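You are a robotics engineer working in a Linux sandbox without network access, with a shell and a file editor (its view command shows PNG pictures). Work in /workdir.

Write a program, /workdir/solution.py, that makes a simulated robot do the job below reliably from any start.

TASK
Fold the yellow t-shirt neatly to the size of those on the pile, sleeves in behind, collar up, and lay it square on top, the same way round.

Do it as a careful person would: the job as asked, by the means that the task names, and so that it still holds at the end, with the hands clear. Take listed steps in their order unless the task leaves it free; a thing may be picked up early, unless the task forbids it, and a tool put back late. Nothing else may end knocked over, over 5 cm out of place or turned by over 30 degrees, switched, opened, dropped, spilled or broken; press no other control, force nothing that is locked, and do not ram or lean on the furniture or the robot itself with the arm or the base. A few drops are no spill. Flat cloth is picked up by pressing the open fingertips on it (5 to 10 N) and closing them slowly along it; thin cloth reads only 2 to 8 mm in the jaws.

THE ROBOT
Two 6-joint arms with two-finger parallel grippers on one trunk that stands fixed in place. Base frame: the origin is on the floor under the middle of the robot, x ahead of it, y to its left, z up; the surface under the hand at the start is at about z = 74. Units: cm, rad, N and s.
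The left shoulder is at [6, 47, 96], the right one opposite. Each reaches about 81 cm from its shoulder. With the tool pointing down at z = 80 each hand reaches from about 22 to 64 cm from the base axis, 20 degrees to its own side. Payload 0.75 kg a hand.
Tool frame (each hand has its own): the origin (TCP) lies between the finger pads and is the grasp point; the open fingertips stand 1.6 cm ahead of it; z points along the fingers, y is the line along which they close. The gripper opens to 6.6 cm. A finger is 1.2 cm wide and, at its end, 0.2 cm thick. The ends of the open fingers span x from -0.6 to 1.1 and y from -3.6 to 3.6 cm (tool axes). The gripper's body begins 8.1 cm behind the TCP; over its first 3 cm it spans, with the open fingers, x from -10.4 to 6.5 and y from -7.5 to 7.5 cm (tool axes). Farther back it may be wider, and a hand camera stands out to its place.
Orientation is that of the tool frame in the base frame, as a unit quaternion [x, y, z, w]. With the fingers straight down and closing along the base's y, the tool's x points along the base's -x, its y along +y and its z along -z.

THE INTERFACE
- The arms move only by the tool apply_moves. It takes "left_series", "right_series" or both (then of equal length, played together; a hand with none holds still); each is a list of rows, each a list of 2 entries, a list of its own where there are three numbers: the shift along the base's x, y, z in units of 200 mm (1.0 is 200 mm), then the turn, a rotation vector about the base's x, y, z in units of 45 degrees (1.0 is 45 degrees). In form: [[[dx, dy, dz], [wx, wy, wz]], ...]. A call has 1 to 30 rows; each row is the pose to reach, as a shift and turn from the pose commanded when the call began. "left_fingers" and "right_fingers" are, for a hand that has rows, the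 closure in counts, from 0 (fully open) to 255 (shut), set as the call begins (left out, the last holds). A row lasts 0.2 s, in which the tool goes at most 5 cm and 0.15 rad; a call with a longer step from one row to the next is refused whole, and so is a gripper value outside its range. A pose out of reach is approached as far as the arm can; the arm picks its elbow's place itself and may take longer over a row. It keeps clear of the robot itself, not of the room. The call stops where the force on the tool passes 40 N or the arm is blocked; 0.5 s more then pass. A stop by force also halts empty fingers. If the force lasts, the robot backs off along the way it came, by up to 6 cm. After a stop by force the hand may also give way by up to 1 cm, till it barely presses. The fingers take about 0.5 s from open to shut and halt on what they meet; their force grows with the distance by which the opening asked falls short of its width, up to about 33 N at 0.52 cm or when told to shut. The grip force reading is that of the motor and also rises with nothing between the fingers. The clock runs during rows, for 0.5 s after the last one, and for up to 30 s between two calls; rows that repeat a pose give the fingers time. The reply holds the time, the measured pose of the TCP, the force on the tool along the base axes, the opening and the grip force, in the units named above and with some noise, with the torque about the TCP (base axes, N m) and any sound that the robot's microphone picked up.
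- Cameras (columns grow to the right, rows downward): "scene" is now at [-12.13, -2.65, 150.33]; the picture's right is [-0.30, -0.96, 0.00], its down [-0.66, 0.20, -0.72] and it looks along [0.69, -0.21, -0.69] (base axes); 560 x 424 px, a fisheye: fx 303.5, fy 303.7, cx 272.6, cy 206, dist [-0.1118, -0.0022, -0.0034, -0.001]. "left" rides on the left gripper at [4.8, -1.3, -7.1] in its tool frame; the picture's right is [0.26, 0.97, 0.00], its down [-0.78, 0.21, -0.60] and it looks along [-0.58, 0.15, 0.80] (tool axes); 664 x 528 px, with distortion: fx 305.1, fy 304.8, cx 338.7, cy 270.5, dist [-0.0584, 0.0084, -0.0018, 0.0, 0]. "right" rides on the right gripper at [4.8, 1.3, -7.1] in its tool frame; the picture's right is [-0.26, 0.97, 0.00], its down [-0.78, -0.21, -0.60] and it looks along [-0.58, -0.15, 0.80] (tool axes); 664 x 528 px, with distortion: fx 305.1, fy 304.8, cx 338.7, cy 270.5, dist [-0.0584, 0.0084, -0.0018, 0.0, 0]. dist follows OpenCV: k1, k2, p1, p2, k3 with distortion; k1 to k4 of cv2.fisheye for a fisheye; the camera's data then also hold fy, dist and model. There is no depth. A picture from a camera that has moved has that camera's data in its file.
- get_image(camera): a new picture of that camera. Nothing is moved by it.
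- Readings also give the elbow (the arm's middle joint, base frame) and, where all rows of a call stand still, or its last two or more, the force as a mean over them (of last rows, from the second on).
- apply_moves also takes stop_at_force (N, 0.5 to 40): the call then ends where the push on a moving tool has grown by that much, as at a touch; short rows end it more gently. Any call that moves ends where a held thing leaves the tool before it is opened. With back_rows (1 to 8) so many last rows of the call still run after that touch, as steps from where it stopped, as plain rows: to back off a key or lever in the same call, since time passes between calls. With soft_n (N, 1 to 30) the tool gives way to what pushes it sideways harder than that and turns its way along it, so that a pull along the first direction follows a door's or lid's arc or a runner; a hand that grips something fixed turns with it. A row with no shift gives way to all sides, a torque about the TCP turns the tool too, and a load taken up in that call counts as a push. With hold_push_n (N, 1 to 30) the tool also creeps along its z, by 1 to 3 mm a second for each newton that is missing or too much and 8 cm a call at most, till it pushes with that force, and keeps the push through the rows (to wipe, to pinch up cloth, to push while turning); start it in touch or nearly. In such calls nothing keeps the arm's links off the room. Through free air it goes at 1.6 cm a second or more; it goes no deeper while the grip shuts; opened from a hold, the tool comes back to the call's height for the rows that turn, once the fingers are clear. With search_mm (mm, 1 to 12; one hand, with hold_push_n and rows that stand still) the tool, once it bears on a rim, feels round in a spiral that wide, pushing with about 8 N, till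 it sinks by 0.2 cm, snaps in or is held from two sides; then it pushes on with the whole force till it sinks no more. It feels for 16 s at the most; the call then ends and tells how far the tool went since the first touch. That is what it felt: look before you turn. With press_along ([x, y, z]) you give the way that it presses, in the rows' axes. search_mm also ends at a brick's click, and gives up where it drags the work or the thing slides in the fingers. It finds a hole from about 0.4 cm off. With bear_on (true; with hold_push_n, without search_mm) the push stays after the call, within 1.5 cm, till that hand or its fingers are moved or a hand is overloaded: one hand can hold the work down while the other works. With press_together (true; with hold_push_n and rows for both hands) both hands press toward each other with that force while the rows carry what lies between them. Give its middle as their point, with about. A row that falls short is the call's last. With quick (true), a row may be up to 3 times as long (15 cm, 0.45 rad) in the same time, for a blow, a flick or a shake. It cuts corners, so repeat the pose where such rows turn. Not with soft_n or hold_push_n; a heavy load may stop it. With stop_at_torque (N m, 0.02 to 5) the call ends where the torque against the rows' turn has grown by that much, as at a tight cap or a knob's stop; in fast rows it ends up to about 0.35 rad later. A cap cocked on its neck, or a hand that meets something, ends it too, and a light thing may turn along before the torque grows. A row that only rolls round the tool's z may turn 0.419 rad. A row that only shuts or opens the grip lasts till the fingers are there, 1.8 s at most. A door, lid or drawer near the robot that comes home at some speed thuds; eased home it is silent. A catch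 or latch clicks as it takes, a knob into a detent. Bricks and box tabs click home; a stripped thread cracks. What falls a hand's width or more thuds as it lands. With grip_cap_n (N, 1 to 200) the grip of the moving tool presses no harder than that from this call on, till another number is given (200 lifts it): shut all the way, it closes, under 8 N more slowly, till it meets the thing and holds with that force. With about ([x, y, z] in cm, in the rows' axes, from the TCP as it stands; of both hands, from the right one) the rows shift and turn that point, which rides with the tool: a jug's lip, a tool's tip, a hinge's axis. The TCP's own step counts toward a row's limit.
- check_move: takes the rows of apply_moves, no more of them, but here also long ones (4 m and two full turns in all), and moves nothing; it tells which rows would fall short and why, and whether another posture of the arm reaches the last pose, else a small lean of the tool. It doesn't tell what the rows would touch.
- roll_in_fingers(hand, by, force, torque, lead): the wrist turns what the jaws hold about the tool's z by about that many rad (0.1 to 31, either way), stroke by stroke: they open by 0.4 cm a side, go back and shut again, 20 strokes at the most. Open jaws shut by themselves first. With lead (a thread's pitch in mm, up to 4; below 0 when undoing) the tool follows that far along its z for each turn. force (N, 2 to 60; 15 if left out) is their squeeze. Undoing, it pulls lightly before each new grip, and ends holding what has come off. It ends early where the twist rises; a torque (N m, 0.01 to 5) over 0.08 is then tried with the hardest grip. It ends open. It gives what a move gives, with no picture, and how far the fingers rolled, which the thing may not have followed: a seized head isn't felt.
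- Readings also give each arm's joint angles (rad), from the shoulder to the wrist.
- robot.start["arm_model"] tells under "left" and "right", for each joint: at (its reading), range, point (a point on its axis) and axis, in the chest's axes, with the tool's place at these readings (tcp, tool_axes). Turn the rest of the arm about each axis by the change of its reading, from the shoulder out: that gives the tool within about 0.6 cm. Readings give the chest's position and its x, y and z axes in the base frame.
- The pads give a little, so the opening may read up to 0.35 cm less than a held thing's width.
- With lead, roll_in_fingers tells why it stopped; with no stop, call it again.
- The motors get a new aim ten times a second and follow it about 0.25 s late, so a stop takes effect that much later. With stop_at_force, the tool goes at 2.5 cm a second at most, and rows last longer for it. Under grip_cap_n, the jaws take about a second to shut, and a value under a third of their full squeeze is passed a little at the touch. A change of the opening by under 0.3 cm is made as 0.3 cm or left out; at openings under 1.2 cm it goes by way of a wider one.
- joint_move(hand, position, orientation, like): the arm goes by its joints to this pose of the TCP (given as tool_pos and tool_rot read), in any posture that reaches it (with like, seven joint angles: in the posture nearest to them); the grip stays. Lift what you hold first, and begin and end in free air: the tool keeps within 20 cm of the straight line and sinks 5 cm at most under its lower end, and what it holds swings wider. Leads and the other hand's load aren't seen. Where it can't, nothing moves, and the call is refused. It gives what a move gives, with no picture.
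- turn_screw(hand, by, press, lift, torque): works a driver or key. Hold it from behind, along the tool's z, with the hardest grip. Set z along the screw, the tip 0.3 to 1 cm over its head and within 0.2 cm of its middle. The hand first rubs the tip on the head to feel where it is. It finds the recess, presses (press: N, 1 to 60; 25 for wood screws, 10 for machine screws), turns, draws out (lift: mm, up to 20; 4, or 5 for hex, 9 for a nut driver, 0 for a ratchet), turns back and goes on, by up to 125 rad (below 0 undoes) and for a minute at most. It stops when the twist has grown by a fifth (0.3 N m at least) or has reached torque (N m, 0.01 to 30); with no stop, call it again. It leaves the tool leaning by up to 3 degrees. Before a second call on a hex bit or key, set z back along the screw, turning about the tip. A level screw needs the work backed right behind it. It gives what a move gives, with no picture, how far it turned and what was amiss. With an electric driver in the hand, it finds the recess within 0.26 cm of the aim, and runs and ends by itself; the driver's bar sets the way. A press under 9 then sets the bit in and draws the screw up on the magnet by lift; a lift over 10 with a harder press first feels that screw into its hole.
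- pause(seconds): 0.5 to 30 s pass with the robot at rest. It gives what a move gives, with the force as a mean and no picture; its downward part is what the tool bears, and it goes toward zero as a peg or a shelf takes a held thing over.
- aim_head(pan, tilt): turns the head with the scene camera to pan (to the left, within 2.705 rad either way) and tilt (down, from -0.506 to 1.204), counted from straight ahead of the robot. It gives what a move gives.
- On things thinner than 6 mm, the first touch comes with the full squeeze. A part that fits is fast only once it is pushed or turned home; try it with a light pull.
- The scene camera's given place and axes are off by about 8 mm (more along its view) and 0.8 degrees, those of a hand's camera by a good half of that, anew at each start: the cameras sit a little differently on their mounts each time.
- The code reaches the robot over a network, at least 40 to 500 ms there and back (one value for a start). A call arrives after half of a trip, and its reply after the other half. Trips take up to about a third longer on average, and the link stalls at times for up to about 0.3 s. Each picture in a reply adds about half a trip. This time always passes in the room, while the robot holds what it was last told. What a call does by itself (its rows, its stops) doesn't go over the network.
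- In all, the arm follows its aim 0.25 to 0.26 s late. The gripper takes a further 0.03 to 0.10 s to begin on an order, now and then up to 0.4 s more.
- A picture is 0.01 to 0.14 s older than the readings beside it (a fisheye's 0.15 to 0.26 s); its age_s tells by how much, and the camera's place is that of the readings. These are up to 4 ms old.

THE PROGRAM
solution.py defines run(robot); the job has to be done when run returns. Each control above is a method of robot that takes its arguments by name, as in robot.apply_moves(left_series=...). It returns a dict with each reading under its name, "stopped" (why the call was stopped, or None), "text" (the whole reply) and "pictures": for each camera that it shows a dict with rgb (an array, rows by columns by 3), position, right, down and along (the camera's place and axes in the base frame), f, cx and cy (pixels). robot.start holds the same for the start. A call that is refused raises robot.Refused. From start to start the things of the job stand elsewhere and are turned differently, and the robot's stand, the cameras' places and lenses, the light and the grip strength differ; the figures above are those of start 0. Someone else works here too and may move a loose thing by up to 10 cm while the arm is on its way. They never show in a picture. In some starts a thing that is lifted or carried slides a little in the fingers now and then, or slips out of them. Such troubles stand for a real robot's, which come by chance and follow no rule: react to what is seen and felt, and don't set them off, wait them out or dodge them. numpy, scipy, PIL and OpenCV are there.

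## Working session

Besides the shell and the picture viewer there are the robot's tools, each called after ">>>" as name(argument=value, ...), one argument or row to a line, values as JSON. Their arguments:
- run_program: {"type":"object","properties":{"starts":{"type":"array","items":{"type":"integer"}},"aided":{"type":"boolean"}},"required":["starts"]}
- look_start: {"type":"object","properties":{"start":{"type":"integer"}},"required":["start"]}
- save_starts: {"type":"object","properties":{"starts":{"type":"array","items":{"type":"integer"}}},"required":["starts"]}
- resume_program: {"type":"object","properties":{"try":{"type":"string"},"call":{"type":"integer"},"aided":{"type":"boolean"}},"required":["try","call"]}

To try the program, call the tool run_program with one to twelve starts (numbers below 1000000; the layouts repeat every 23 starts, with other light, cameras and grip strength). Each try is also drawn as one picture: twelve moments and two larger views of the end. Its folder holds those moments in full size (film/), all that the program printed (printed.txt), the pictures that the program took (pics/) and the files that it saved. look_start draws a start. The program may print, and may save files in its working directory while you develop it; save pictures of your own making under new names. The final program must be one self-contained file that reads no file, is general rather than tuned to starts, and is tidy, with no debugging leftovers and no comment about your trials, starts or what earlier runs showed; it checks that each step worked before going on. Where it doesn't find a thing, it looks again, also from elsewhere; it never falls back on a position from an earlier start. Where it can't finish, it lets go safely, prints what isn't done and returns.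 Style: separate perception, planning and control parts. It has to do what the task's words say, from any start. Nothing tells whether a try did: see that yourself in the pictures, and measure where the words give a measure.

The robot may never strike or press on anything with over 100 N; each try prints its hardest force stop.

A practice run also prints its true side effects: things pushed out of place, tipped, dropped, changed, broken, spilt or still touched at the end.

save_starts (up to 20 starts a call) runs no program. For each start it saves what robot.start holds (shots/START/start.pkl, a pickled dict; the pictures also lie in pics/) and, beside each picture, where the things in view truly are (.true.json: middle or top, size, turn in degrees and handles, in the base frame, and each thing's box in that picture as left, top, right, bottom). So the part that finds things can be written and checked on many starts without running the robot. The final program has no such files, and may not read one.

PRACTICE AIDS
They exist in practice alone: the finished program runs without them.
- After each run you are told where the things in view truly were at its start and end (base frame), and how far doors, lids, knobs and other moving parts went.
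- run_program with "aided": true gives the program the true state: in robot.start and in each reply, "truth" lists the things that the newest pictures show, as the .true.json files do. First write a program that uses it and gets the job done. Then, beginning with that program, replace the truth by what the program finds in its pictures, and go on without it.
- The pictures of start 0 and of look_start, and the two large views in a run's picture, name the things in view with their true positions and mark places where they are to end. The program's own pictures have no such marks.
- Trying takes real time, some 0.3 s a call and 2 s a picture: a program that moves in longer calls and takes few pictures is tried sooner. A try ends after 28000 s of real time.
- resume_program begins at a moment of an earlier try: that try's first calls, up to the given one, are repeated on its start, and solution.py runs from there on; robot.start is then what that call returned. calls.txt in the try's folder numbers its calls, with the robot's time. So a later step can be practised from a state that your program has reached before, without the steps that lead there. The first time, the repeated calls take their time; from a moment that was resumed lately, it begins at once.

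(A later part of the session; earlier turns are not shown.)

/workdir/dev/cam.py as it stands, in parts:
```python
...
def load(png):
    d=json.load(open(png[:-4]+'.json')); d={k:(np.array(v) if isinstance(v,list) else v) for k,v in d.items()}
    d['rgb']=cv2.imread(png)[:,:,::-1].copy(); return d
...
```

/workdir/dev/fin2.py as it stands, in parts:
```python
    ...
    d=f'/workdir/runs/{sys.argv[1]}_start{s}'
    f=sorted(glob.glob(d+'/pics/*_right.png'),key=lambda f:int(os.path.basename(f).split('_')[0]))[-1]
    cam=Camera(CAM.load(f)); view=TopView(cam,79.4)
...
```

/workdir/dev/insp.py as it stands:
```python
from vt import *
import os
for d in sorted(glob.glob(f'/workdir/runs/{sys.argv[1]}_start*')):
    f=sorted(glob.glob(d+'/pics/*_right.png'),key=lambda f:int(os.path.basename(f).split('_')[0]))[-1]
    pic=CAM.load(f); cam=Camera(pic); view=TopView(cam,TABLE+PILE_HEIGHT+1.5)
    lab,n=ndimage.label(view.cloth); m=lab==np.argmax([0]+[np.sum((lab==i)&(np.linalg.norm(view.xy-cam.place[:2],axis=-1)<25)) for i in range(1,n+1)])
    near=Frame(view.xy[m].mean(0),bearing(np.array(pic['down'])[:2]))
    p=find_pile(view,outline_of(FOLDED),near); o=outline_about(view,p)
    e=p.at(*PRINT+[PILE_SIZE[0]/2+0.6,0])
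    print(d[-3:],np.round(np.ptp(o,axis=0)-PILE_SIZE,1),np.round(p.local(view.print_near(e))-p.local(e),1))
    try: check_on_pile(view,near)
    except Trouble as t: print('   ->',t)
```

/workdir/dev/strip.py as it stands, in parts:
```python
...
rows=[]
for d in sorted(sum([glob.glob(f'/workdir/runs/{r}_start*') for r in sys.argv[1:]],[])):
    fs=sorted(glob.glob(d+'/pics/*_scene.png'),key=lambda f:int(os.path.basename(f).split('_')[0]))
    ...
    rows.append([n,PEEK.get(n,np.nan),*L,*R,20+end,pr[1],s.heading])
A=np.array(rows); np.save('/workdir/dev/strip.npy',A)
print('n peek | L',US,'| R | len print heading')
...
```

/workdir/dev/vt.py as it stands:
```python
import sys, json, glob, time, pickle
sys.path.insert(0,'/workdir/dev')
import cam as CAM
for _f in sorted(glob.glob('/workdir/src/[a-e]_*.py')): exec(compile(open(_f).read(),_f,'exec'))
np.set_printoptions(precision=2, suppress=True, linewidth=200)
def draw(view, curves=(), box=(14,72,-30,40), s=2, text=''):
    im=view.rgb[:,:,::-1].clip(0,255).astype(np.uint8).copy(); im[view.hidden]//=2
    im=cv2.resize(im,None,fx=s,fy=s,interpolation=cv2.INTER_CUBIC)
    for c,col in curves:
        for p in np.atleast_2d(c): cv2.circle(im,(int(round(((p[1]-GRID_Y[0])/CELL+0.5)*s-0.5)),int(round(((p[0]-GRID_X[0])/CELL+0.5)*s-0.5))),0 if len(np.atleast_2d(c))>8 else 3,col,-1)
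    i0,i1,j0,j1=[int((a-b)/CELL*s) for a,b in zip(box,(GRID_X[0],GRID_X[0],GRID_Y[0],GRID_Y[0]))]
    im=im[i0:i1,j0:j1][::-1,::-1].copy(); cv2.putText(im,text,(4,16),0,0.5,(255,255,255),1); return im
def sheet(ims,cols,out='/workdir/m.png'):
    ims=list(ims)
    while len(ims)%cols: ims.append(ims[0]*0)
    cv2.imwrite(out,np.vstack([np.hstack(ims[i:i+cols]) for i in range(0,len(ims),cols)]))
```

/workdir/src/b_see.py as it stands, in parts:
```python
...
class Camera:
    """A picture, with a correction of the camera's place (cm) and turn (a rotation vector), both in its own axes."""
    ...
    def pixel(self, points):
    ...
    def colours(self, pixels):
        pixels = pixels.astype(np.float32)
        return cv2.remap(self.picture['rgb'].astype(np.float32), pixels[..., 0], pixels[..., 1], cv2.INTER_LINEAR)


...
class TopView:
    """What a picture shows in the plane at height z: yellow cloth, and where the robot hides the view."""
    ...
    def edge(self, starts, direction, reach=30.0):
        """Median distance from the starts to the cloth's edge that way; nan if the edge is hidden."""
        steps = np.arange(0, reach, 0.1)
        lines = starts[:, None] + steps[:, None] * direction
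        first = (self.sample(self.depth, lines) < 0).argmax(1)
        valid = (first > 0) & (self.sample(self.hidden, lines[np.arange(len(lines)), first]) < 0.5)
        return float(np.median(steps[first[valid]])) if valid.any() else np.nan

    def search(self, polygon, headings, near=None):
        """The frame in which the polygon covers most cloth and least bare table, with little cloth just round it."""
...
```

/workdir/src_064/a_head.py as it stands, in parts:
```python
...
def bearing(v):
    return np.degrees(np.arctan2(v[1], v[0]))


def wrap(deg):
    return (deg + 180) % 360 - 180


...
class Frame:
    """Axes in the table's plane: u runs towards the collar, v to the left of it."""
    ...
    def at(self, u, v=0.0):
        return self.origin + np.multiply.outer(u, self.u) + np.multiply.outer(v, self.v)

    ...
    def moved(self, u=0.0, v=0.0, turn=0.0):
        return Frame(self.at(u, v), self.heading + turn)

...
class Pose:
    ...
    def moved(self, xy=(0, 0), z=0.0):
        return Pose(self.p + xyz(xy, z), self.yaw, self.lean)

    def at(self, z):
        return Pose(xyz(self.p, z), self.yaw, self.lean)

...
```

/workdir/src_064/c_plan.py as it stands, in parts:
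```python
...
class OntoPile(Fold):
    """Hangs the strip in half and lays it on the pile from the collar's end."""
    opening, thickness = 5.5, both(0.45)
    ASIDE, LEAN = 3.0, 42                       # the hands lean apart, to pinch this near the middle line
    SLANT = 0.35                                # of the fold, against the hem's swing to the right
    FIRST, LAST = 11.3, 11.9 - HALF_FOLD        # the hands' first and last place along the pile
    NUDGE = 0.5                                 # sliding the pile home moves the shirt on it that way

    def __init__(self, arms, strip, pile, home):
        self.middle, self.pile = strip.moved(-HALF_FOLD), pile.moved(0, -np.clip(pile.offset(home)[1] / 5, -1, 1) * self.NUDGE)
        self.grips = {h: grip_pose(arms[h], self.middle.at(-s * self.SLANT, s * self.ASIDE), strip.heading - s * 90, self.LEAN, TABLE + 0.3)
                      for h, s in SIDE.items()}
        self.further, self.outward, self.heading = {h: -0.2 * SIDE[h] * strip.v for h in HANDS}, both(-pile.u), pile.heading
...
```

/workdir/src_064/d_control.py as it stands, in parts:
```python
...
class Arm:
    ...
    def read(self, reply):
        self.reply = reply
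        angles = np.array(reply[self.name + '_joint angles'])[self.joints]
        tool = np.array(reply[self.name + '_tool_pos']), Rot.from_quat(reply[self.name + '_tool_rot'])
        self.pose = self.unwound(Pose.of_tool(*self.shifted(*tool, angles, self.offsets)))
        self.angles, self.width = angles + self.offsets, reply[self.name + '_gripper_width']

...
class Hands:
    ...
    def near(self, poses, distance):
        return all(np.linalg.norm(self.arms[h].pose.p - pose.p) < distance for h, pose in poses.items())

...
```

```bash
cd /workdir && for r in 036 037 038 039 040 041 042 043 044 045 046 047 048 049 050 051 052 053; do f=$(ls -d runs/${r}_* 2>/dev/null | head -1)/solution.py; [ -f $f ] && echo "$r n=$(ls -d runs/${r}_* | wc -l) | $(grep -E "^\s+(SLANT|ASIDE, LEAN|ASIDE, SLANT)" $f | sed 's/ *#.*//; s/  */ /g' | tr '\n' ';') | $(grep -E '^CREASE_AT' $f | cut -d= -f2) | $(sed -n '/^KEYS=/,$p' $f | grep -iE 'slant|aside' | head -2 | cut -c1-150)"; done
```

```text
036 n=1 |  ASIDE, LEAN = 5.0, 35; |  8.3, 6.6, 19.5 | 
037 n=12 |  ASIDE, LEAN = 5.0, 35; |  8.3, 6.6, 19.5 |     aside = {h: self.middle.local(grips[h].p[:2])[1] + 0.1 * SIDE[h] for h in HANDS}
        return {h: Pose(xyz(frame.at(0, aside[h]), grips[h].p[2] + z), frame.heading - SIDE[h] * 90, -SIDE[h] * self.LEAN * frame.v) for h in HANDS}
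038 n=1 |  ASIDE, LEAN = 5.0, 35; |  8.3, 6.6, 19.5 | 
039 n=12 |  ASIDE, LEAN, SLANT = 4.4, 35, 0.2; |  8.3, 7.4, 18.5 |     OntoPile.ASIDE, OntoPile.LEAN = ((4.4, 35), (3.0, 42))[v % 2]
040 n=12 |  ASIDE, LEAN, SLANT = 4.4, 35, 0.2; |  8.3, 7.4, 18.5 | 
041 n=12 |  ASIDE, LEAN, SLANT = 3.0, 42, 0.2; |  8.3, 7.4, 18.5 |     OntoPile.ASIDE, OntoPile.LEAN = ((3.0, 42), (2.2, 45))[v % 2]
043 n=1 |  ASIDE, LEAN, SLANT = 3.0, 42, 0.2; |  8.3, 7.4, 18.5 | 
044 n=1 |  ASIDE, LEAN, SLANT = 3.0, 42, 0.2; |  8.3, 7.4, 18.5 | 
046 n=12 |  ASIDE, LEAN, SLANT = 3.0, 42, 0.2; |  8.3, {1: 7.4, -1: 6.4}, 19.3 | 
048 n=12 |  ASIDE, LEAN, SLANT = 3.0, 42, 0.15; |  8.3, {1: 7.4, -1: 7.2}, 19.3 | 
049 n=12 |  ASIDE, LEAN, SLANT = 3.0, 42, 0.15; |  8.4, {1: 7.7, -1: 7.2}, 19.3 | 
050 n=12 |  ASIDE, LEAN, SLANT = 3.0, 42, 0.15; |  8.4, {1: 7.7, -1: 6.8}, 19.3 | 
052 n=12 |  ASIDE, LEAN, SLANT = 3.0, 42, 0.15; |  8.4, {1: 7.7, -1: 6.8}, 19.3 |     OntoPile.SLANT = (0.15, 0.3, 0.45)[v % 3]
053 n=12 |  ASIDE, LEAN, SLANT = 3.0, 42, 0.35; |  8.4, {1: 7.7, -1: 6.8}, 19.3 | 
```

```bash
cd /workdir && cat > dev/slant.py <<'E'
from vt import *
import os
S=10;R=14
def rect(d):
    f=sorted(glob.glob(d+'/pics/*_right.png'),key=lambda f:int(os.path.basename(f).split('_')[0]))[-1]
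    pic=CAM.load(f); cam=Camera(pic); view=TopView(cam,80.2)
    lab,n=ndimage.label(view.cloth); m=lab==np.argmax([0]+[np.sum((lab==i)&(np.linalg.norm(view.xy-cam.place[:2],axis=-1)<25)) for i in range(1,n+1)])
    return cam,view,Frame(view.xy[m].mean(0),bearing(np.array(pic['down'])[:2]))
def patch(cam,fr,u0,u1,v0,v1):
    u,v=np.meshgrid(np.arange(u1,u0,-1/S),np.arange(v1,v0,-1/S),indexing='ij')
    g=np.log(cam.colours(cam.pixel(np.dstack([fr.at(u,v),np.full(u.shape,80.2)])))[...,:2].sum(-1)+1)
    return (cv2.GaussianBlur(g,(0,0),1.5)-cv2.GaussianBlur(g,(0,0),5)).astype(np.float32)
cam,view,fr=rect('/workdir/runs/064_start566'); fr=fr.moved(turn=0)
m=cv2.minAreaRect(np.float32(view.xy[view.cloth&(np.linalg.norm(view.xy-fr.origin,axis=-1)<16)])); fr=Frame(m[0],fr.heading+wrap(4*(m[2]-fr.heading))/4)
T=patch(cam,fr,-7,3.2,-4.5,4.5)
A=np.load('/workdir/dev/strip.npy'); out=[]
for d in sorted(sum([glob.glob(f'/workdir/runs/{r}_start*') for r in sys.argv[1:]],[])):
    cam,view,fr=rect(d); best=(-1,)
    for a in np.arange(-16,16.1,1):
        f=fr.moved(turn=a); c=cv2.matchTemplate(patch(cam,f,-10,6.2,-7.5,7.5),T,cv2.TM_CCOEFF_NORMED); i,j=np.unravel_index(c.argmax(),c.shape)
        if c.max()>best[0]: best=(c.max(),f.moved(3-i/S,3-j/S))
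    f=best[1]; vs=np.arange(-5.5,5.6,0.5); e=[view.edge(f.at(np.array([0.]),np.array([v])),-f.u) for v in vs]
    ok=~np.isnan(e); sl=np.degrees(np.polyfit(vs[ok],np.array(e)[ok],1)[0])
    L,Rr=([view.edge(f.at(u+np.linspace(-.5,.5,3)),s*f.v) for u in (6.5,2,-3,-7.5)] for s in (1,-1))
    n=int(d[-3:]); k=A[A[:,0]==n]; pk=k[0,1] if len(k) else np.nan
    out.append([n,pk,best[0],sl,*L,*Rr,(k[0,14]-k[0,10]) if len(k) else np.nan])
O=np.array(out)
for r in O[np.argsort(-O[:,1])][:40 if len(O)<20 else 10]: print('%d'%r[0],' '.join('%5.1f'%x for x in r[1:]))
print('mean',' '.join('%5.1f'%x for x in np.nanmean(O[:,1:],0))); print('std ',' '.join('%5.1f'%x for x in np.nanstd(O[:,1:],0)))
ok=~np.isnan(O[:,[1,3,-1]]).any(1)
if ok.sum()>5:
    print('corr slant',np.corrcoef(O[ok,1],O[ok,3])[0,1],'slant~strip',np.corrcoef(O[ok,-1],O[ok,3])[0,1]); X=np.c_[np.ones(ok.sum()),O[ok,3],O[ok,-1]]; b=np.linalg.lstsq(X,O[ok,1],rcond=None)[0]; print(b,np.std(O[ok,1]-X@b),np.std(O[ok,1]))
E
python dev/slant.py 054 064 065
```

```text
556   2.7   0.6  -0.9   8.7   nan   9.5   8.2   8.0  10.4  10.3   9.1  -0.1
577   1.9   0.7  -2.3   nan   nan   7.5   7.2   7.6   8.7   8.2   8.2   0.7
565   1.7   0.6   1.6   nan   nan   8.5   7.9   8.6  10.1   9.3   8.0   0.1
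571   1.2   0.8   0.5   nan   nan   8.0   7.3   8.3   9.6   8.7   8.1   0.4
581   1.2   0.9   0.1   nan   8.9   8.6   7.9   9.0   9.5   8.9   8.0  -0.3
584   1.2   0.5   2.5   8.9  10.7   9.1   8.6   8.3   8.2   8.4   7.9   0.3
555   0.9   0.8   1.8   nan   nan   7.6   7.3   8.5   8.3   7.8   7.4   0.2
570   0.8   0.8   1.4  10.3   nan   8.7   8.1   6.7   7.9   7.3   7.3  -0.1
560   0.7   0.8  -0.5   9.7   9.5   8.5   8.0   8.2   8.8   9.1   8.3  -0.2
558   0.6   0.8   0.2   9.6   9.7   8.7   8.4   8.4   8.6   7.9   7.2   0.0
mean   0.5   0.8   2.2   9.4   9.3   8.6   8.1   8.4   8.6   8.1   7.7  -0.5
std    0.6   0.1   3.4   0.7   0.5   0.6   0.5   0.8   0.8   0.7   0.5   0.6
corr slant -0.3431010907223697 slant~strip -0.5116424790605083
[ 0.77 -0.01  0.63] 0.506583922538062 0.6308185941817442
```

```bash
cd /workdir && cat > dev/sl2.py <<'E'
import re,glob,numpy as np
num=lambda s:np.array(list(map(float,s.split())))
G={}
for r,sl in (('046',.2),('048',.15),('049',.15),('050',.15),('052',None),('053',.35)):
  for d in sorted(glob.glob(f'/workdir/runs/{r}_start*')):
    try:
        L=open(d+'/log.txt').read().splitlines(); V=int([l for l in L if '] variant' in l][0].split()[3])
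        pk=[l for l in L if re.search(r'\] (packet|before) ',l)][0]; g=lambda k:num(re.search(k+r' \[(.*?)\]',pk)[1])
        C=g('corners').reshape(4,2); far=C[C[:,0]>0][:,1]; near=C[C[:,0]<0][:,1]; h=g('hem')
        top=near.mean()+(far.mean()-near.mean())*.83
        G.setdefault((r,sl if sl else (0.15,0.3,0.45)[V%3]),[]).append((h[1::2].mean()-top,h[1],h[3],h[0]-h[2],far.mean()-near.mean(),g('neck')[1]-near.mean(),np.ptp(far),np.ptp(near)))
    except Exception as e: pass
print('run slant n | hem-top hemL hemR hem du  far-near neck-near far near')
for k,v in G.items():
    v=np.array(v); print(k,len(v),' '.join('%5.1f±%.1f'%(a,b) for a,b in zip(v.mean(0),v.std(0))))
E
python dev/sl2.py
```

```text
run slant n | hem-top hemL hemR hem du  far-near neck-near far near
('046', 0.2) 12   0.0±0.9   3.9±1.7  -4.6±1.1   0.1±1.4  -0.3±0.7  -0.5±1.2  18.9±0.9  14.6±0.6
('048', 0.15) 12  -0.4±1.2   6.8±1.1  -6.2±1.6   0.8±1.2   0.4±0.8  -0.2±1.2  19.2±1.0  15.3±0.8
('052', 0.45) 4   0.1±0.1   6.8±0.7  -5.3±0.5   1.0±0.7   0.1±0.6  -0.3±0.7  19.5±0.5  15.5±0.7
('052', 0.3) 4  -0.3±1.3   4.7±0.9  -4.0±1.8  -0.1±0.8   0.3±0.9  -0.2±0.7  17.5±1.8  14.1±0.6
('052', 0.15) 4  -1.2±0.9   4.7±1.0  -5.2±0.7   1.0±1.3   0.3±1.3   1.1±1.6  18.6±0.6  14.2±0.6
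('053', 0.35) 12  -0.6±1.4   4.4±1.4  -5.1±1.5   0.8±1.3   0.0±0.9  -0.2±1.1  18.4±1.3  14.0±1.0
```

```bash
cd /workdir && f=$(ls -d runs/046_* | head -1)/solution.py; sed -n '/^class SecondSide/,/^class OntoPile/p' $f | head -24; sed -n '/^KEYS=/,$p' $f | head -12; python dev/cu.py 046
```

```text
class SecondSide(Fold):
    """Lifts the right crease across the shirt, which draws the side and sleeve in, and lays it back over them."""
    thickness = {'left': 0.34, 'right': 0.29}
    CREASE, LIFT = 8.6, {'left': 13.5, 'right': 9}
    ARC = ((1.03, 1.05), (1.03, 0.75), (0.55, 0.42))       # across and up, in lifts; the flap leans on the body on the way back

    def __init__(self, arms, collar, hem):
        points = crease_points(collar, hem, -1, self.CREASE)
        self.grips = {'left': grip_pose(arms['left'], points['left'], collar.heading),
                      'right': grip_pose(arms['right'], points['right'], collar.heading + 180, -6)}
        self.further, self.outward, self.heading = {'left': -0.6 * collar.u, 'right': 0.7 * collar.u}, both(-collar.v), collar.heading

    def way(self, grips):
        inward = -self.outward['left']
        return [({h: grips[h].moved(z=2) for h in HANDS}, 2.2),
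                *(({h: grips[h].moved(across * self.LIFT[h] * inward, up * self.LIFT[h]) for h in HANDS}, 2) for across, up in self.ARC),
                ({h: grips[h].moved(0.3 * inward, 0.8) for h in HANDS}, 1.8)]


class OntoPile(Fold):
KEYS=[(0.321, 1.134, 0), (0.309, 1.018, 1), (0.234, 1.133, 2), (-0.284, 0.6, 3), (0.642, 0.749, 4), (0.527, 1.114, 5), (0.318, 0.702, 6), (-0.129, 1.201, 7), (-0.478, 0.766, 8), (-0.466, 1.15, 9), (0.466, 1.157, 10), (-0.571, 0.967, 11)]
USE_TRUTH = False
def variant(v):
    CREASE_AT_HEM[-1] = (7.2, 6.3, 6.3)[v % 3]
    if v % 3 == 2: SecondSide.ARC = ((1.03, 1.05), (0.44, 0.5))
    return dict(V=v)
#---
wrapf(Job, 'lay_on_pile', lambda r, job: close_up(job, 'before'))
```

View /workdir/m.png

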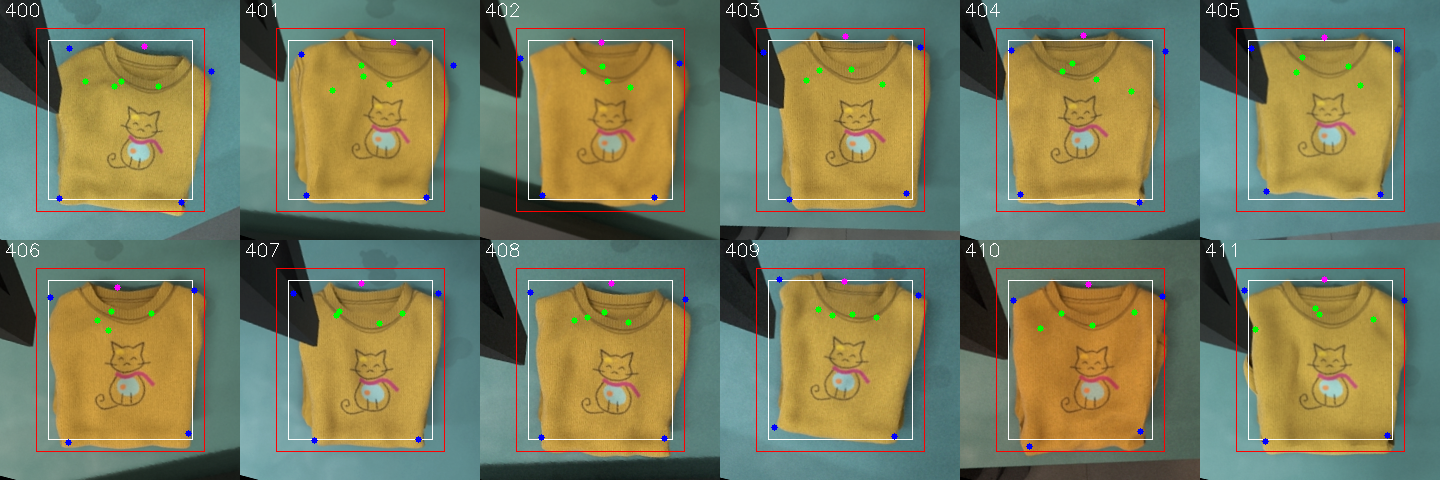

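```bash
cd /workdir && sed -i 's/{1: 7.7, -1: 6.8}/{1: 7.6, -1: 6.3}/' src/b_see.py && sed -i 's/    SLANT = 0.35                                #/    SLANT = 0.4                                 #/' src/c_plan.py && cat src/[a-e]_*.py > solution.py && diff <(cat src_064/[a-e]_*.py) solution.py; rm -rf src_066; cp -r src src_066; python -c "import ast;ast.parse(open('solution.py').read())"
```

```text
119c119
< CREASE_AT_COLLAR, CREASE_AT_HEM, HALF_FOLD = 8.4, {1: 7.7, -1: 6.8}, 19.3
---
> CREASE_AT_COLLAR, CREASE_AT_HEM, HALF_FOLD = 8.4, {1: 7.6, -1: 6.3}, 19.3
560c560
<     SLANT = 0.35                                # of the fold, against the hem's swing to the right
---
>     SLANT = 0.4                                 # of the fold, against the hem's swing to the right
```

```bash
cd /workdir; cat src/[a-e]_*.py | diff - solution.py && echo same; wc -l solution.py
```

```text
same
1130 solution.py
```

>>> run_program(
  starts=[588,589,590,591,592,593,594,595,596,597,598,599],
)

```text
start 588: the program ran to its end; ended at 256 s after 117 calls; force stops 0; side effects: none; picture: runs/066_start588/film.png
truly, at the start (base frame, cm): yellow t-shirt middle [40.6, 9.0, 74.2], its own corners (two of the hem, then the upper outer ends) [[20.1, -6.1, 74.2], [20.1, 24.1, 74.3], [50.7, 32.0, 74.3], [50.7, -14.0, 74.3]], the middle of its top edge [58.6, 9.0, 74.2], 100% lying open; folded yellow t-shirt middle [39.4, -27.5, 77.0], turned -100.0 degrees; folded yellow t-shirt middle [39.7, -28.3, 75.0], turned -103.0 degrees
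truly, at the end (base frame, cm): yellow t-shirt middle [37.1, -28.3, 79.4], its own corners (two of the hem, then the upper outer ends) [[45.0, -24.9, 78.4], [39.6, -38.3, 78.8], [44.9, -28.7, 78.3], [42.0, -30.2, 78.3]], the middle of its top edge [47.9, -30.5, 78.2], 32% lying open; folded yellow t-shirt middle [38.3, -29.0, 77.0], turned -108.0 degrees; folded yellow t-shirt middle [39.0, -28.3, 75.0], turned -105.0 degrees

start 589: the program ran to its end; ended at 211 s after 130 calls; force stops 0; side effects: none; picture: runs/066_start589/film.png
truly, at the start (base frame, cm): yellow t-shirt middle [43.6, 1.4, 74.2], its own corners (two of the hem, then the upper outer ends) [[23.4, -14.1, 74.2], [22.8, 16.0, 74.2], [53.2, 24.6, 74.3], [54.2, -21.4, 74.3]], the middle of its top edge [61.6, 1.8, 74.2], 100% lying open; folded yellow t-shirt middle [37.9, -38.7, 77.0], turned -100.0 degrees; folded yellow t-shirt middle [38.2, -39.5, 75.0], turned -103.0 degrees
truly, at the end (base frame, cm): yellow t-shirt middle [36.3, -38.8, 79.4], its own corners (two of the hem, then the upper outer ends) [[43.9, -34.5, 78.5], [39.5, -49.9, 76.9], [41.5, -35.8, 80.1], [41.7, -41.2, 78.2]], the middle of its top edge [47.2, -40.1, 78.1], 31% lying open; folded yellow t-shirt middle [37.4, -39.1, 77.0], turned -97.0 degrees; folded yellow t-shirt middle [38.0, -38.4, 75.0], turned -97.0 degrees

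start 590: the program ran to its end; ended at 227 s after 129 calls; force stops 0; side effects: none; picture: runs/066_start590/film.png
truly, at the start (base frame, cm): yellow t-shirt middle [40.6, -1.0, 74.2], its own corners (two of the hem, then the upper outer ends) [[20.1, -16.1, 74.2], [20.1, 14.1, 74.3], [50.7, 22.0, 74.3], [50.7, -24.0, 74.3]], the middle of its top edge [58.6, -1.0, 74.2], 100% lying open; folded yellow t-shirt middle [34.6, -37.1, 77.0], turned -109.0 degrees; folded yellow t-shirt middle [34.6, -38.0, 75.0], turned -111.0 degrees
truly, at the end (base frame, cm): yellow t-shirt middle [32.4, -37.2, 79.4], its own corners (two of the hem, then the upper outer ends) [[40.1, -35.9, 78.4], [37.7, -44.1, 78.4], [39.0, -36.8, 79.1], [38.7, -40.7, 78.4]], the middle of its top edge [42.5, -39.2, 78.2], 29% lying open; folded yellow t-shirt middle [33.2, -37.5, 77.0], turned -105.0 degrees; folded yellow t-shirt middle [34.1, -36.7, 75.0], turned -102.0 degrees

start 591: the program ran to its end; ended at 223 s after 136 calls; force stops 0; side effects: none; picture: runs/066_start591/film.png
truly, at the start (base frame, cm): yellow t-shirt middle [40.6, -1.0, 74.2], its own corners (two of the hem, then the upper outer ends) [[20.1, -16.1, 74.2], [20.1, 14.1, 74.3], [50.7, 22.0, 74.3], [50.7, -24.0, 74.3]], the middle of its top edge [58.6, -1.0, 74.2], 100% lying open; folded yellow t-shirt middle [37.6, -36.7, 77.0], turned -94.0 degrees; folded yellow t-shirt middle [38.1, -37.4, 75.0], turned -97.0 degrees
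truly, at the end (base frame, cm): yellow t-shirt middle [36.3, -36.5, 79.6], its own corners (two of the hem, then the upper outer ends) [[44.1, -34.5, 78.6], [41.9, -40.2, 79.0], [43.5, -34.3, 79.9], [43.0, -37.0, 78.4]], the middle of its top edge [46.2, -37.9, 78.6], 28% lying open; folded yellow t-shirt middle [36.7, -36.7, 77.0], turned -94.0 degrees; folded yellow t-shirt middle [37.4, -35.7, 75.0], turned -92.0 degrees

start 592: the program ran to its end; ended at 217 s after 121 calls; force stops 0; side effects: none; picture: runs/066_start592/film.png
truly, at the start (base frame, cm): yellow t-shirt middle [40.6, 4.0, 74.2], its own corners (two of the hem, then the upper outer ends) [[20.1, -11.1, 74.2], [20.1, 19.1, 74.3], [50.7, 27.0, 74.3], [50.7, -19.0, 74.3]], the middle of its top edge [58.6, 4.0, 74.2], 100% lying open; folded yellow t-shirt middle [31.8, -30.3, 77.0], turned -96.0 degrees; folded yellow t-shirt middle [32.2, -31.0, 75.0], turned -99.0 degrees
truly, at the end (base frame, cm): yellow t-shirt middle [31.5, -31.2, 79.5], its own corners (two of the hem, then the upper outer ends) [[37.1, -26.2, 78.5], [35.1, -36.6, 79.7], [38.9, -27.1, 79.0], [37.5, -34.3, 78.2]], the middle of its top edge [42.8, -31.8, 77.5], 29% lying open; folded yellow t-shirt middle [32.2, -31.1, 77.0], turned -92.0 degrees; folded yellow t-shirt middle [33.0, -30.4, 75.0], turned -92.0 degrees

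start 593: the program ran to its end; ended at 211 s after 121 calls; force stops 0; side effects: none; picture: runs/066_start593/film.png
truly, at the start (base frame, cm): yellow t-shirt middle [45.6, -6.0, 74.2], its own corners (two of the hem, then the upper outer ends) [[25.1, -21.1, 74.2], [25.1, 9.1, 74.3], [55.7, 17.0, 74.3], [55.7, -29.0, 74.3]], the middle of its top edge [63.6, -6.0, 74.2], 100% lying open; folded yellow t-shirt middle [42.5, -41.5, 77.0], turned -76.0 degrees; folded yellow t-shirt middle [43.2, -41.6, 75.0], turned -79.0 degrees
truly, at the end (base frame, cm): yellow t-shirt middle [42.3, -41.4, 79.4], its own corners (two of the hem, then the upper outer ends) [[47.6, -37.4, 78.6], [49.6, -42.5, 78.4], [47.0, -34.5, 79.5], [49.6, -42.5, 78.7]], the middle of its top edge [52.5, -39.5, 77.6], 28% lying open; folded yellow t-shirt middle [42.2, -41.2, 77.0], turned -74.0 degrees; folded yellow t-shirt middle [42.5, -40.1, 75.0], turned -75.0 degrees

start 594: the program ran to its end; ended at 221 s after 132 calls; force stops 0; side effects: none; picture: runs/066_start594/film.png
truly, at the start (base frame, cm): yellow t-shirt middle [46.6, -4.7, 74.2], its own corners (two of the hem, then the upper outer ends) [[25.0, -18.3, 74.2], [27.2, 11.8, 74.2], [58.3, 17.5, 74.3], [55.0, -28.4, 74.3]], the middle of its top edge [64.5, -6.1, 74.2], 100% lying open; folded yellow t-shirt middle [35.5, -45.0, 77.0], turned -96.0 degrees; folded yellow t-shirt middle [35.9, -45.7, 75.0], turned -99.0 degrees
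truly, at the end (base frame, cm): yellow t-shirt middle [33.2, -44.5, 79.4], its own corners (two of the hem, then the upper outer ends) [[39.1, -39.7, 79.3], [39.2, -49.5, 78.9], [40.0, -42.0, 79.3], [40.2, -45.1, 78.2]], the middle of its top edge [43.8, -46.5, 78.2], 30% lying open; folded yellow t-shirt middle [34.1, -44.9, 77.0], turned -94.0 degrees; folded yellow t-shirt middle [34.7, -44.0, 75.0], turned -92.0 degrees

start 595: the program ran to its end; ended at 222 s after 125 calls; force stops 0; side effects: none; picture: runs/066_start595/film.png
truly, at the start (base frame, cm): yellow t-shirt middle [45.6, -11.0, 74.2], its own corners (two of the hem, then the upper outer ends) [[25.1, -26.1, 74.2], [25.1, 4.1, 74.3], [55.7, 12.0, 74.3], [55.7, -34.0, 74.3]], the middle of its top edge [63.6, -11.0, 74.2], 100% lying open; folded yellow t-shirt middle [46.9, -47.7, 77.0], turned -92.0 degrees; folded yellow t-shirt middle [47.4, -48.4, 75.0], turned -94.0 degrees
truly, at the end (base frame, cm): yellow t-shirt middle [45.9, -48.0, 79.5], its own corners (two of the hem, then the upper outer ends) [[53.3, -43.6, 78.6], [50.6, -53.7, 78.7], [52.3, -44.8, 79.5], [51.9, -50.0, 78.8]], the middle of its top edge [56.4, -48.7, 78.2], 29% lying open; folded yellow t-shirt middle [46.7, -48.0, 77.0], turned -89.0 degrees; folded yellow t-shirt middle [47.5, -47.1, 75.0], turned -88.0 degrees

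start 596: the program ran to its end; ended at 192 s after 110 calls; force stops 0; side effects: none; picture: runs/066_start596/film.png
truly, at the start (base frame, cm): yellow t-shirt middle [45.6, 4.0, 74.2], its own corners (two of the hem, then the upper outer ends) [[25.1, -11.1, 74.2], [25.1, 19.1, 74.3], [55.7, 27.0, 74.3], [55.7, -19.0, 74.3]], the middle of its top edge [63.6, 4.0, 74.2], 100% lying open; folded yellow t-shirt middle [35.4, -27.4, 77.0], turned -100.0 degrees; folded yellow t-shirt middle [35.7, -28.2, 75.0], turned -103.0 degrees
truly, at the end (base frame, cm): yellow t-shirt middle [33.5, -26.9, 79.7], its own corners (two of the hem, then the upper outer ends) [[39.4, -20.8, 78.4], [38.9, -29.8, 79.1], [39.1, -27.3, 78.8], [40.6, -26.2, 78.2]], the middle of its top edge [44.3, -27.8, 78.7], 29% lying open; folded yellow t-shirt middle [34.5, -27.3, 77.0], turned -91.0 degrees; folded yellow t-shirt middle [35.5, -26.9, 75.0], turned -91.0 degrees

start 597: the program ran to its end; ended at 215 s after 125 calls; force stops 0; side effects: none; picture: runs/066_start597/film.png
truly, at the start (base frame, cm): yellow t-shirt middle [50.6, -11.0, 74.2], its own corners (two of the hem, then the upper outer ends) [[30.1, -26.1, 74.2], [30.1, 4.1, 74.3], [60.7, 12.0, 74.3], [60.7, -34.0, 74.3]], the middle of its top edge [68.6, -11.0, 74.2], 100% lying open; folded yellow t-shirt middle [49.2, -47.7, 77.0], turned -78.0 degrees; folded yellow t-shirt middle [49.9, -47.9, 75.0], turned -80.0 degrees
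truly, at the end (base frame, cm): yellow t-shirt middle [48.4, -47.6, 79.5], its own corners (two of the hem, then the upper outer ends) [[53.4, -44.5, 79.0], [53.2, -50.0, 78.8], [54.6, -42.5, 79.6], [54.3, -47.6, 78.2]], the middle of its top edge [59.0, -45.2, 78.2], 29% lying open; folded yellow t-shirt middle [49.6, -47.1, 77.0], turned -76.0 degrees; folded yellow t-shirt middle [49.9, -45.9, 75.0], turned -76.0 degrees

start 598: the program ran to its end; ended at 214 s after 121 calls; force stops 0; side effects: none; picture: runs/066_start598/film.png
truly, at the start (base frame, cm): yellow t-shirt middle [50.6, -11.0, 74.2], its own corners (two of the hem, then the upper outer ends) [[30.1, -26.1, 74.2], [30.1, 4.1, 74.3], [60.7, 12.0, 74.3], [60.7, -34.0, 74.3]], the middle of its top edge [68.6, -11.0, 74.2], 100% lying open; folded yellow t-shirt middle [45.3, -44.9, 77.0], turned -90.0 degrees; folded yellow t-shirt middle [45.9, -45.5, 75.0], turned -93.0 degrees
truly, at the end (base frame, cm): yellow t-shirt middle [42.6, -44.9, 79.4], its own corners (two of the hem, then the upper outer ends) [[47.5, -39.2, 78.8], [50.1, -49.4, 78.4], [50.1, -44.3, 78.2], [46.5, -44.9, 78.7]], the middle of its top edge [53.4, -44.9, 78.2], 32% lying open; folded yellow t-shirt middle [43.8, -45.2, 77.0], turned -87.0 degrees; folded yellow t-shirt middle [44.5, -43.6, 75.0], turned -84.0 degrees

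start 599: the program ran to its end; ended at 234 s after 132 calls; force stops 0; side effects: none; picture: runs/066_start599/film.png
truly, at the start (base frame, cm): yellow t-shirt middle [40.6, -6.0, 74.2], its own corners (two of the hem, then the upper outer ends) [[20.1, -21.1, 74.2], [20.1, 9.1, 74.3], [50.7, 17.0, 74.3], [50.7, -29.0, 74.3]], the middle of its top edge [58.6, -6.0, 74.2], 100% lying open; folded yellow t-shirt middle [33.6, -38.9, 77.0], turned -92.0 degrees; folded yellow t-shirt middle [34.1, -39.6, 75.0], turned -95.0 degrees
truly, at the end (base frame, cm): yellow t-shirt middle [31.4, -38.6, 79.5], its own corners (two of the hem, then the upper outer ends) [[37.3, -32.6, 78.5], [37.2, -42.5, 78.5], [37.8, -33.4, 79.0], [37.9, -40.5, 78.2]], the middle of its top edge [41.9, -37.5, 78.2], 29% lying open; folded yellow t-shirt middle [32.1, -39.3, 77.0], turned -87.0 degrees; folded yellow t-shirt middle [32.6, -37.8, 75.0], turned -85.0 degrees
```

```bash
cd /workdir; for d in runs/066_*/; do echo "$d: $(cat $d/printed.txt | head -5)"; done; python dev/insp.py 066; python dev/fin.py 066; cat dev/fin2.py
```

```text
runs/066_start588/: 
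runs/066_start589/: 
runs/066_start590/: 
runs/066_start591/: 
runs/066_start592/: 
runs/066_start593/: 
runs/066_start594/: 
runs/066_start595/: 
runs/066_start596/: 
runs/066_start597/: 
runs/066_start598/: 
runs/066_start599/: 
588 [2. 2.] [-0.3  1. ]
589 [1.8 1.7] [-0.1  0.9]
590 [0.5 1. ] [-0.5  0.5]
591 [1.5 0.6] [-0.3 -0.8]
592 [2.6 0.3] [-1.  -0.8]
593 [1.3 0.1] [-0.7 -0.9]
594 [2.  0.3] [ 0.1 -0.8]
595 [ 0.9 -0.1] [-0.5 -0.3]
596 [1.2 0.2] [-0.7 -0.8]
597 [2.1 0.4] [-1.2 -0.4]
598 [2.1 1.3] [-0.2 -0.6]
599 [ 0.3 -0.7] [-0.5  0.5]
from vt import *
import os
T=eval(sys.argv[2])
ims=[];S=16;R=14
for s,(x,y,yaw) in T.items():
    d=f'/workdir/runs/{sys.argv[1]}_start{s}'
    f=sorted(glob.glob(d+'/pics/*_right.png'),key=lambda f:int(os.path.basename(f).split('_')[0]))[-1]
    cam=Camera(CAM.load(f)); view=TopView(cam,79.4)
    fr=Frame((x,y),yaw+90); o=outline_about(view,fr); c=(o.max(0)+o.min(0))/2; fr=fr.moved(*c)
    u,v=np.meshgrid(np.arange(R,-R,-1/S),np.arange(R,-R,-1/S),indexing='ij')
    im=cam.colours(cam.pixel(np.dstack([fr.at(u,v),np.full(u.shape,79.4)])))[:,:,::-1]
    im=np.clip(im*(210/np.percentile(im.max(-1),98)),0,255).astype(np.uint8).copy()
    g=lambda q:(int((R-q[1])*S),int((R-q[0])*S))
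    cv2.rectangle(im,g((9.95,9)),g((-9.95,-9)),(255,255,255),1)
    for k in range(-13,14): cv2.line(im,g((13.9,k)),g((13.3,k)),(255,255,255),1)
    cv2.putText(im,str(s),(4,40),0,0.6,(255,255,255),1); ims.append(im); print(s,np.ptp(o,axis=0))
sheet(ims,4,'/workdir/m1.png')
```

View /workdir/m.png

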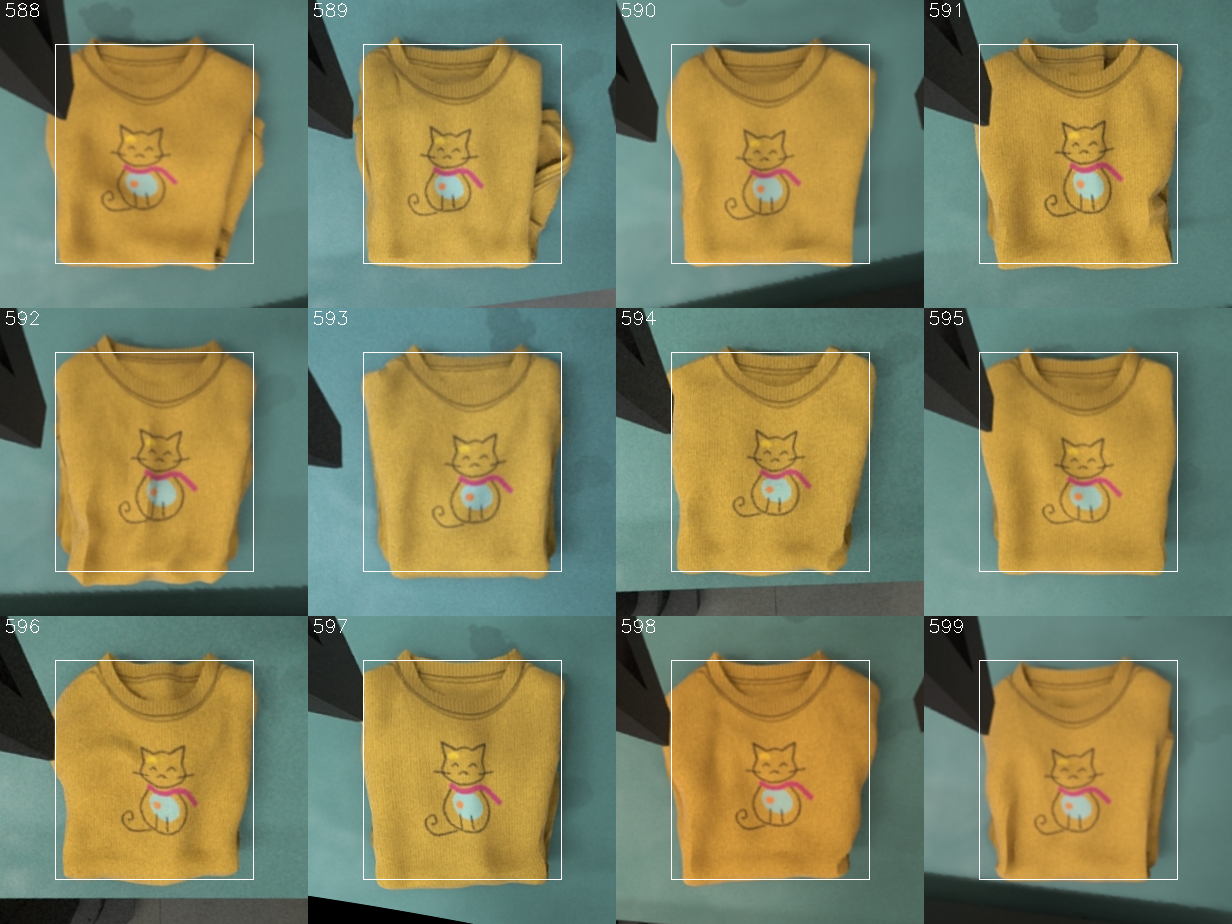

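```bash
cd /workdir; python dev/fin2.py 066 "{588:(38.3,-29.0,-108),589:(37.4,-39.1,-97),592:(32.2,-31.1,-92),599:(32.1,-39.3,-87),591:(36.7,-36.7,-94),597:(49.6,-47.1,-76),598:(43.8,-45.2,-87),594:(34.1,-44.9,-94)}"; cat dev/insp.py
```

```text
588 [22.13 20.05]
589 [21.01 20.03]
592 [22.73 18.45]
599 [21.3  17.15]
591 [21.52 19.28]
597 [21.78 18.75]
598 [21.22 19.72]
594 [21.04 18.5 ]
from vt import *
import os
for d in sorted(glob.glob(f'/workdir/runs/{sys.argv[1]}_start*')):
    f=sorted(glob.glob(d+'/pics/*_right.png'),key=lambda f:int(os.path.basename(f).split('_')[0]))[-1]
    pic=CAM.load(f); cam=Camera(pic); view=TopView(cam,TABLE+PILE_HEIGHT+1.5)
    lab,n=ndimage.label(view.cloth); m=lab==np.argmax([0]+[np.sum((lab==i)&(np.linalg.norm(view.xy-cam.place[:2],axis=-1)<25)) for i in range(1,n+1)])
    near=Frame(view.xy[m].mean(0),bearing(np.array(pic['down'])[:2]))
    p=find_pile(view,outline_of(FOLDED),near); o=outline_about(view,p)
    e=p.at(*PRINT+[PILE_SIZE[0]/2+0.6,0])
    print(d[-3:],np.round(np.ptp(o,axis=0)-PILE_SIZE,1),np.round(p.local(view.print_near(e))-p.local(e),1))
    try: check_on_pile(view,near)
    except Trouble as t: print('   ->',t)
```

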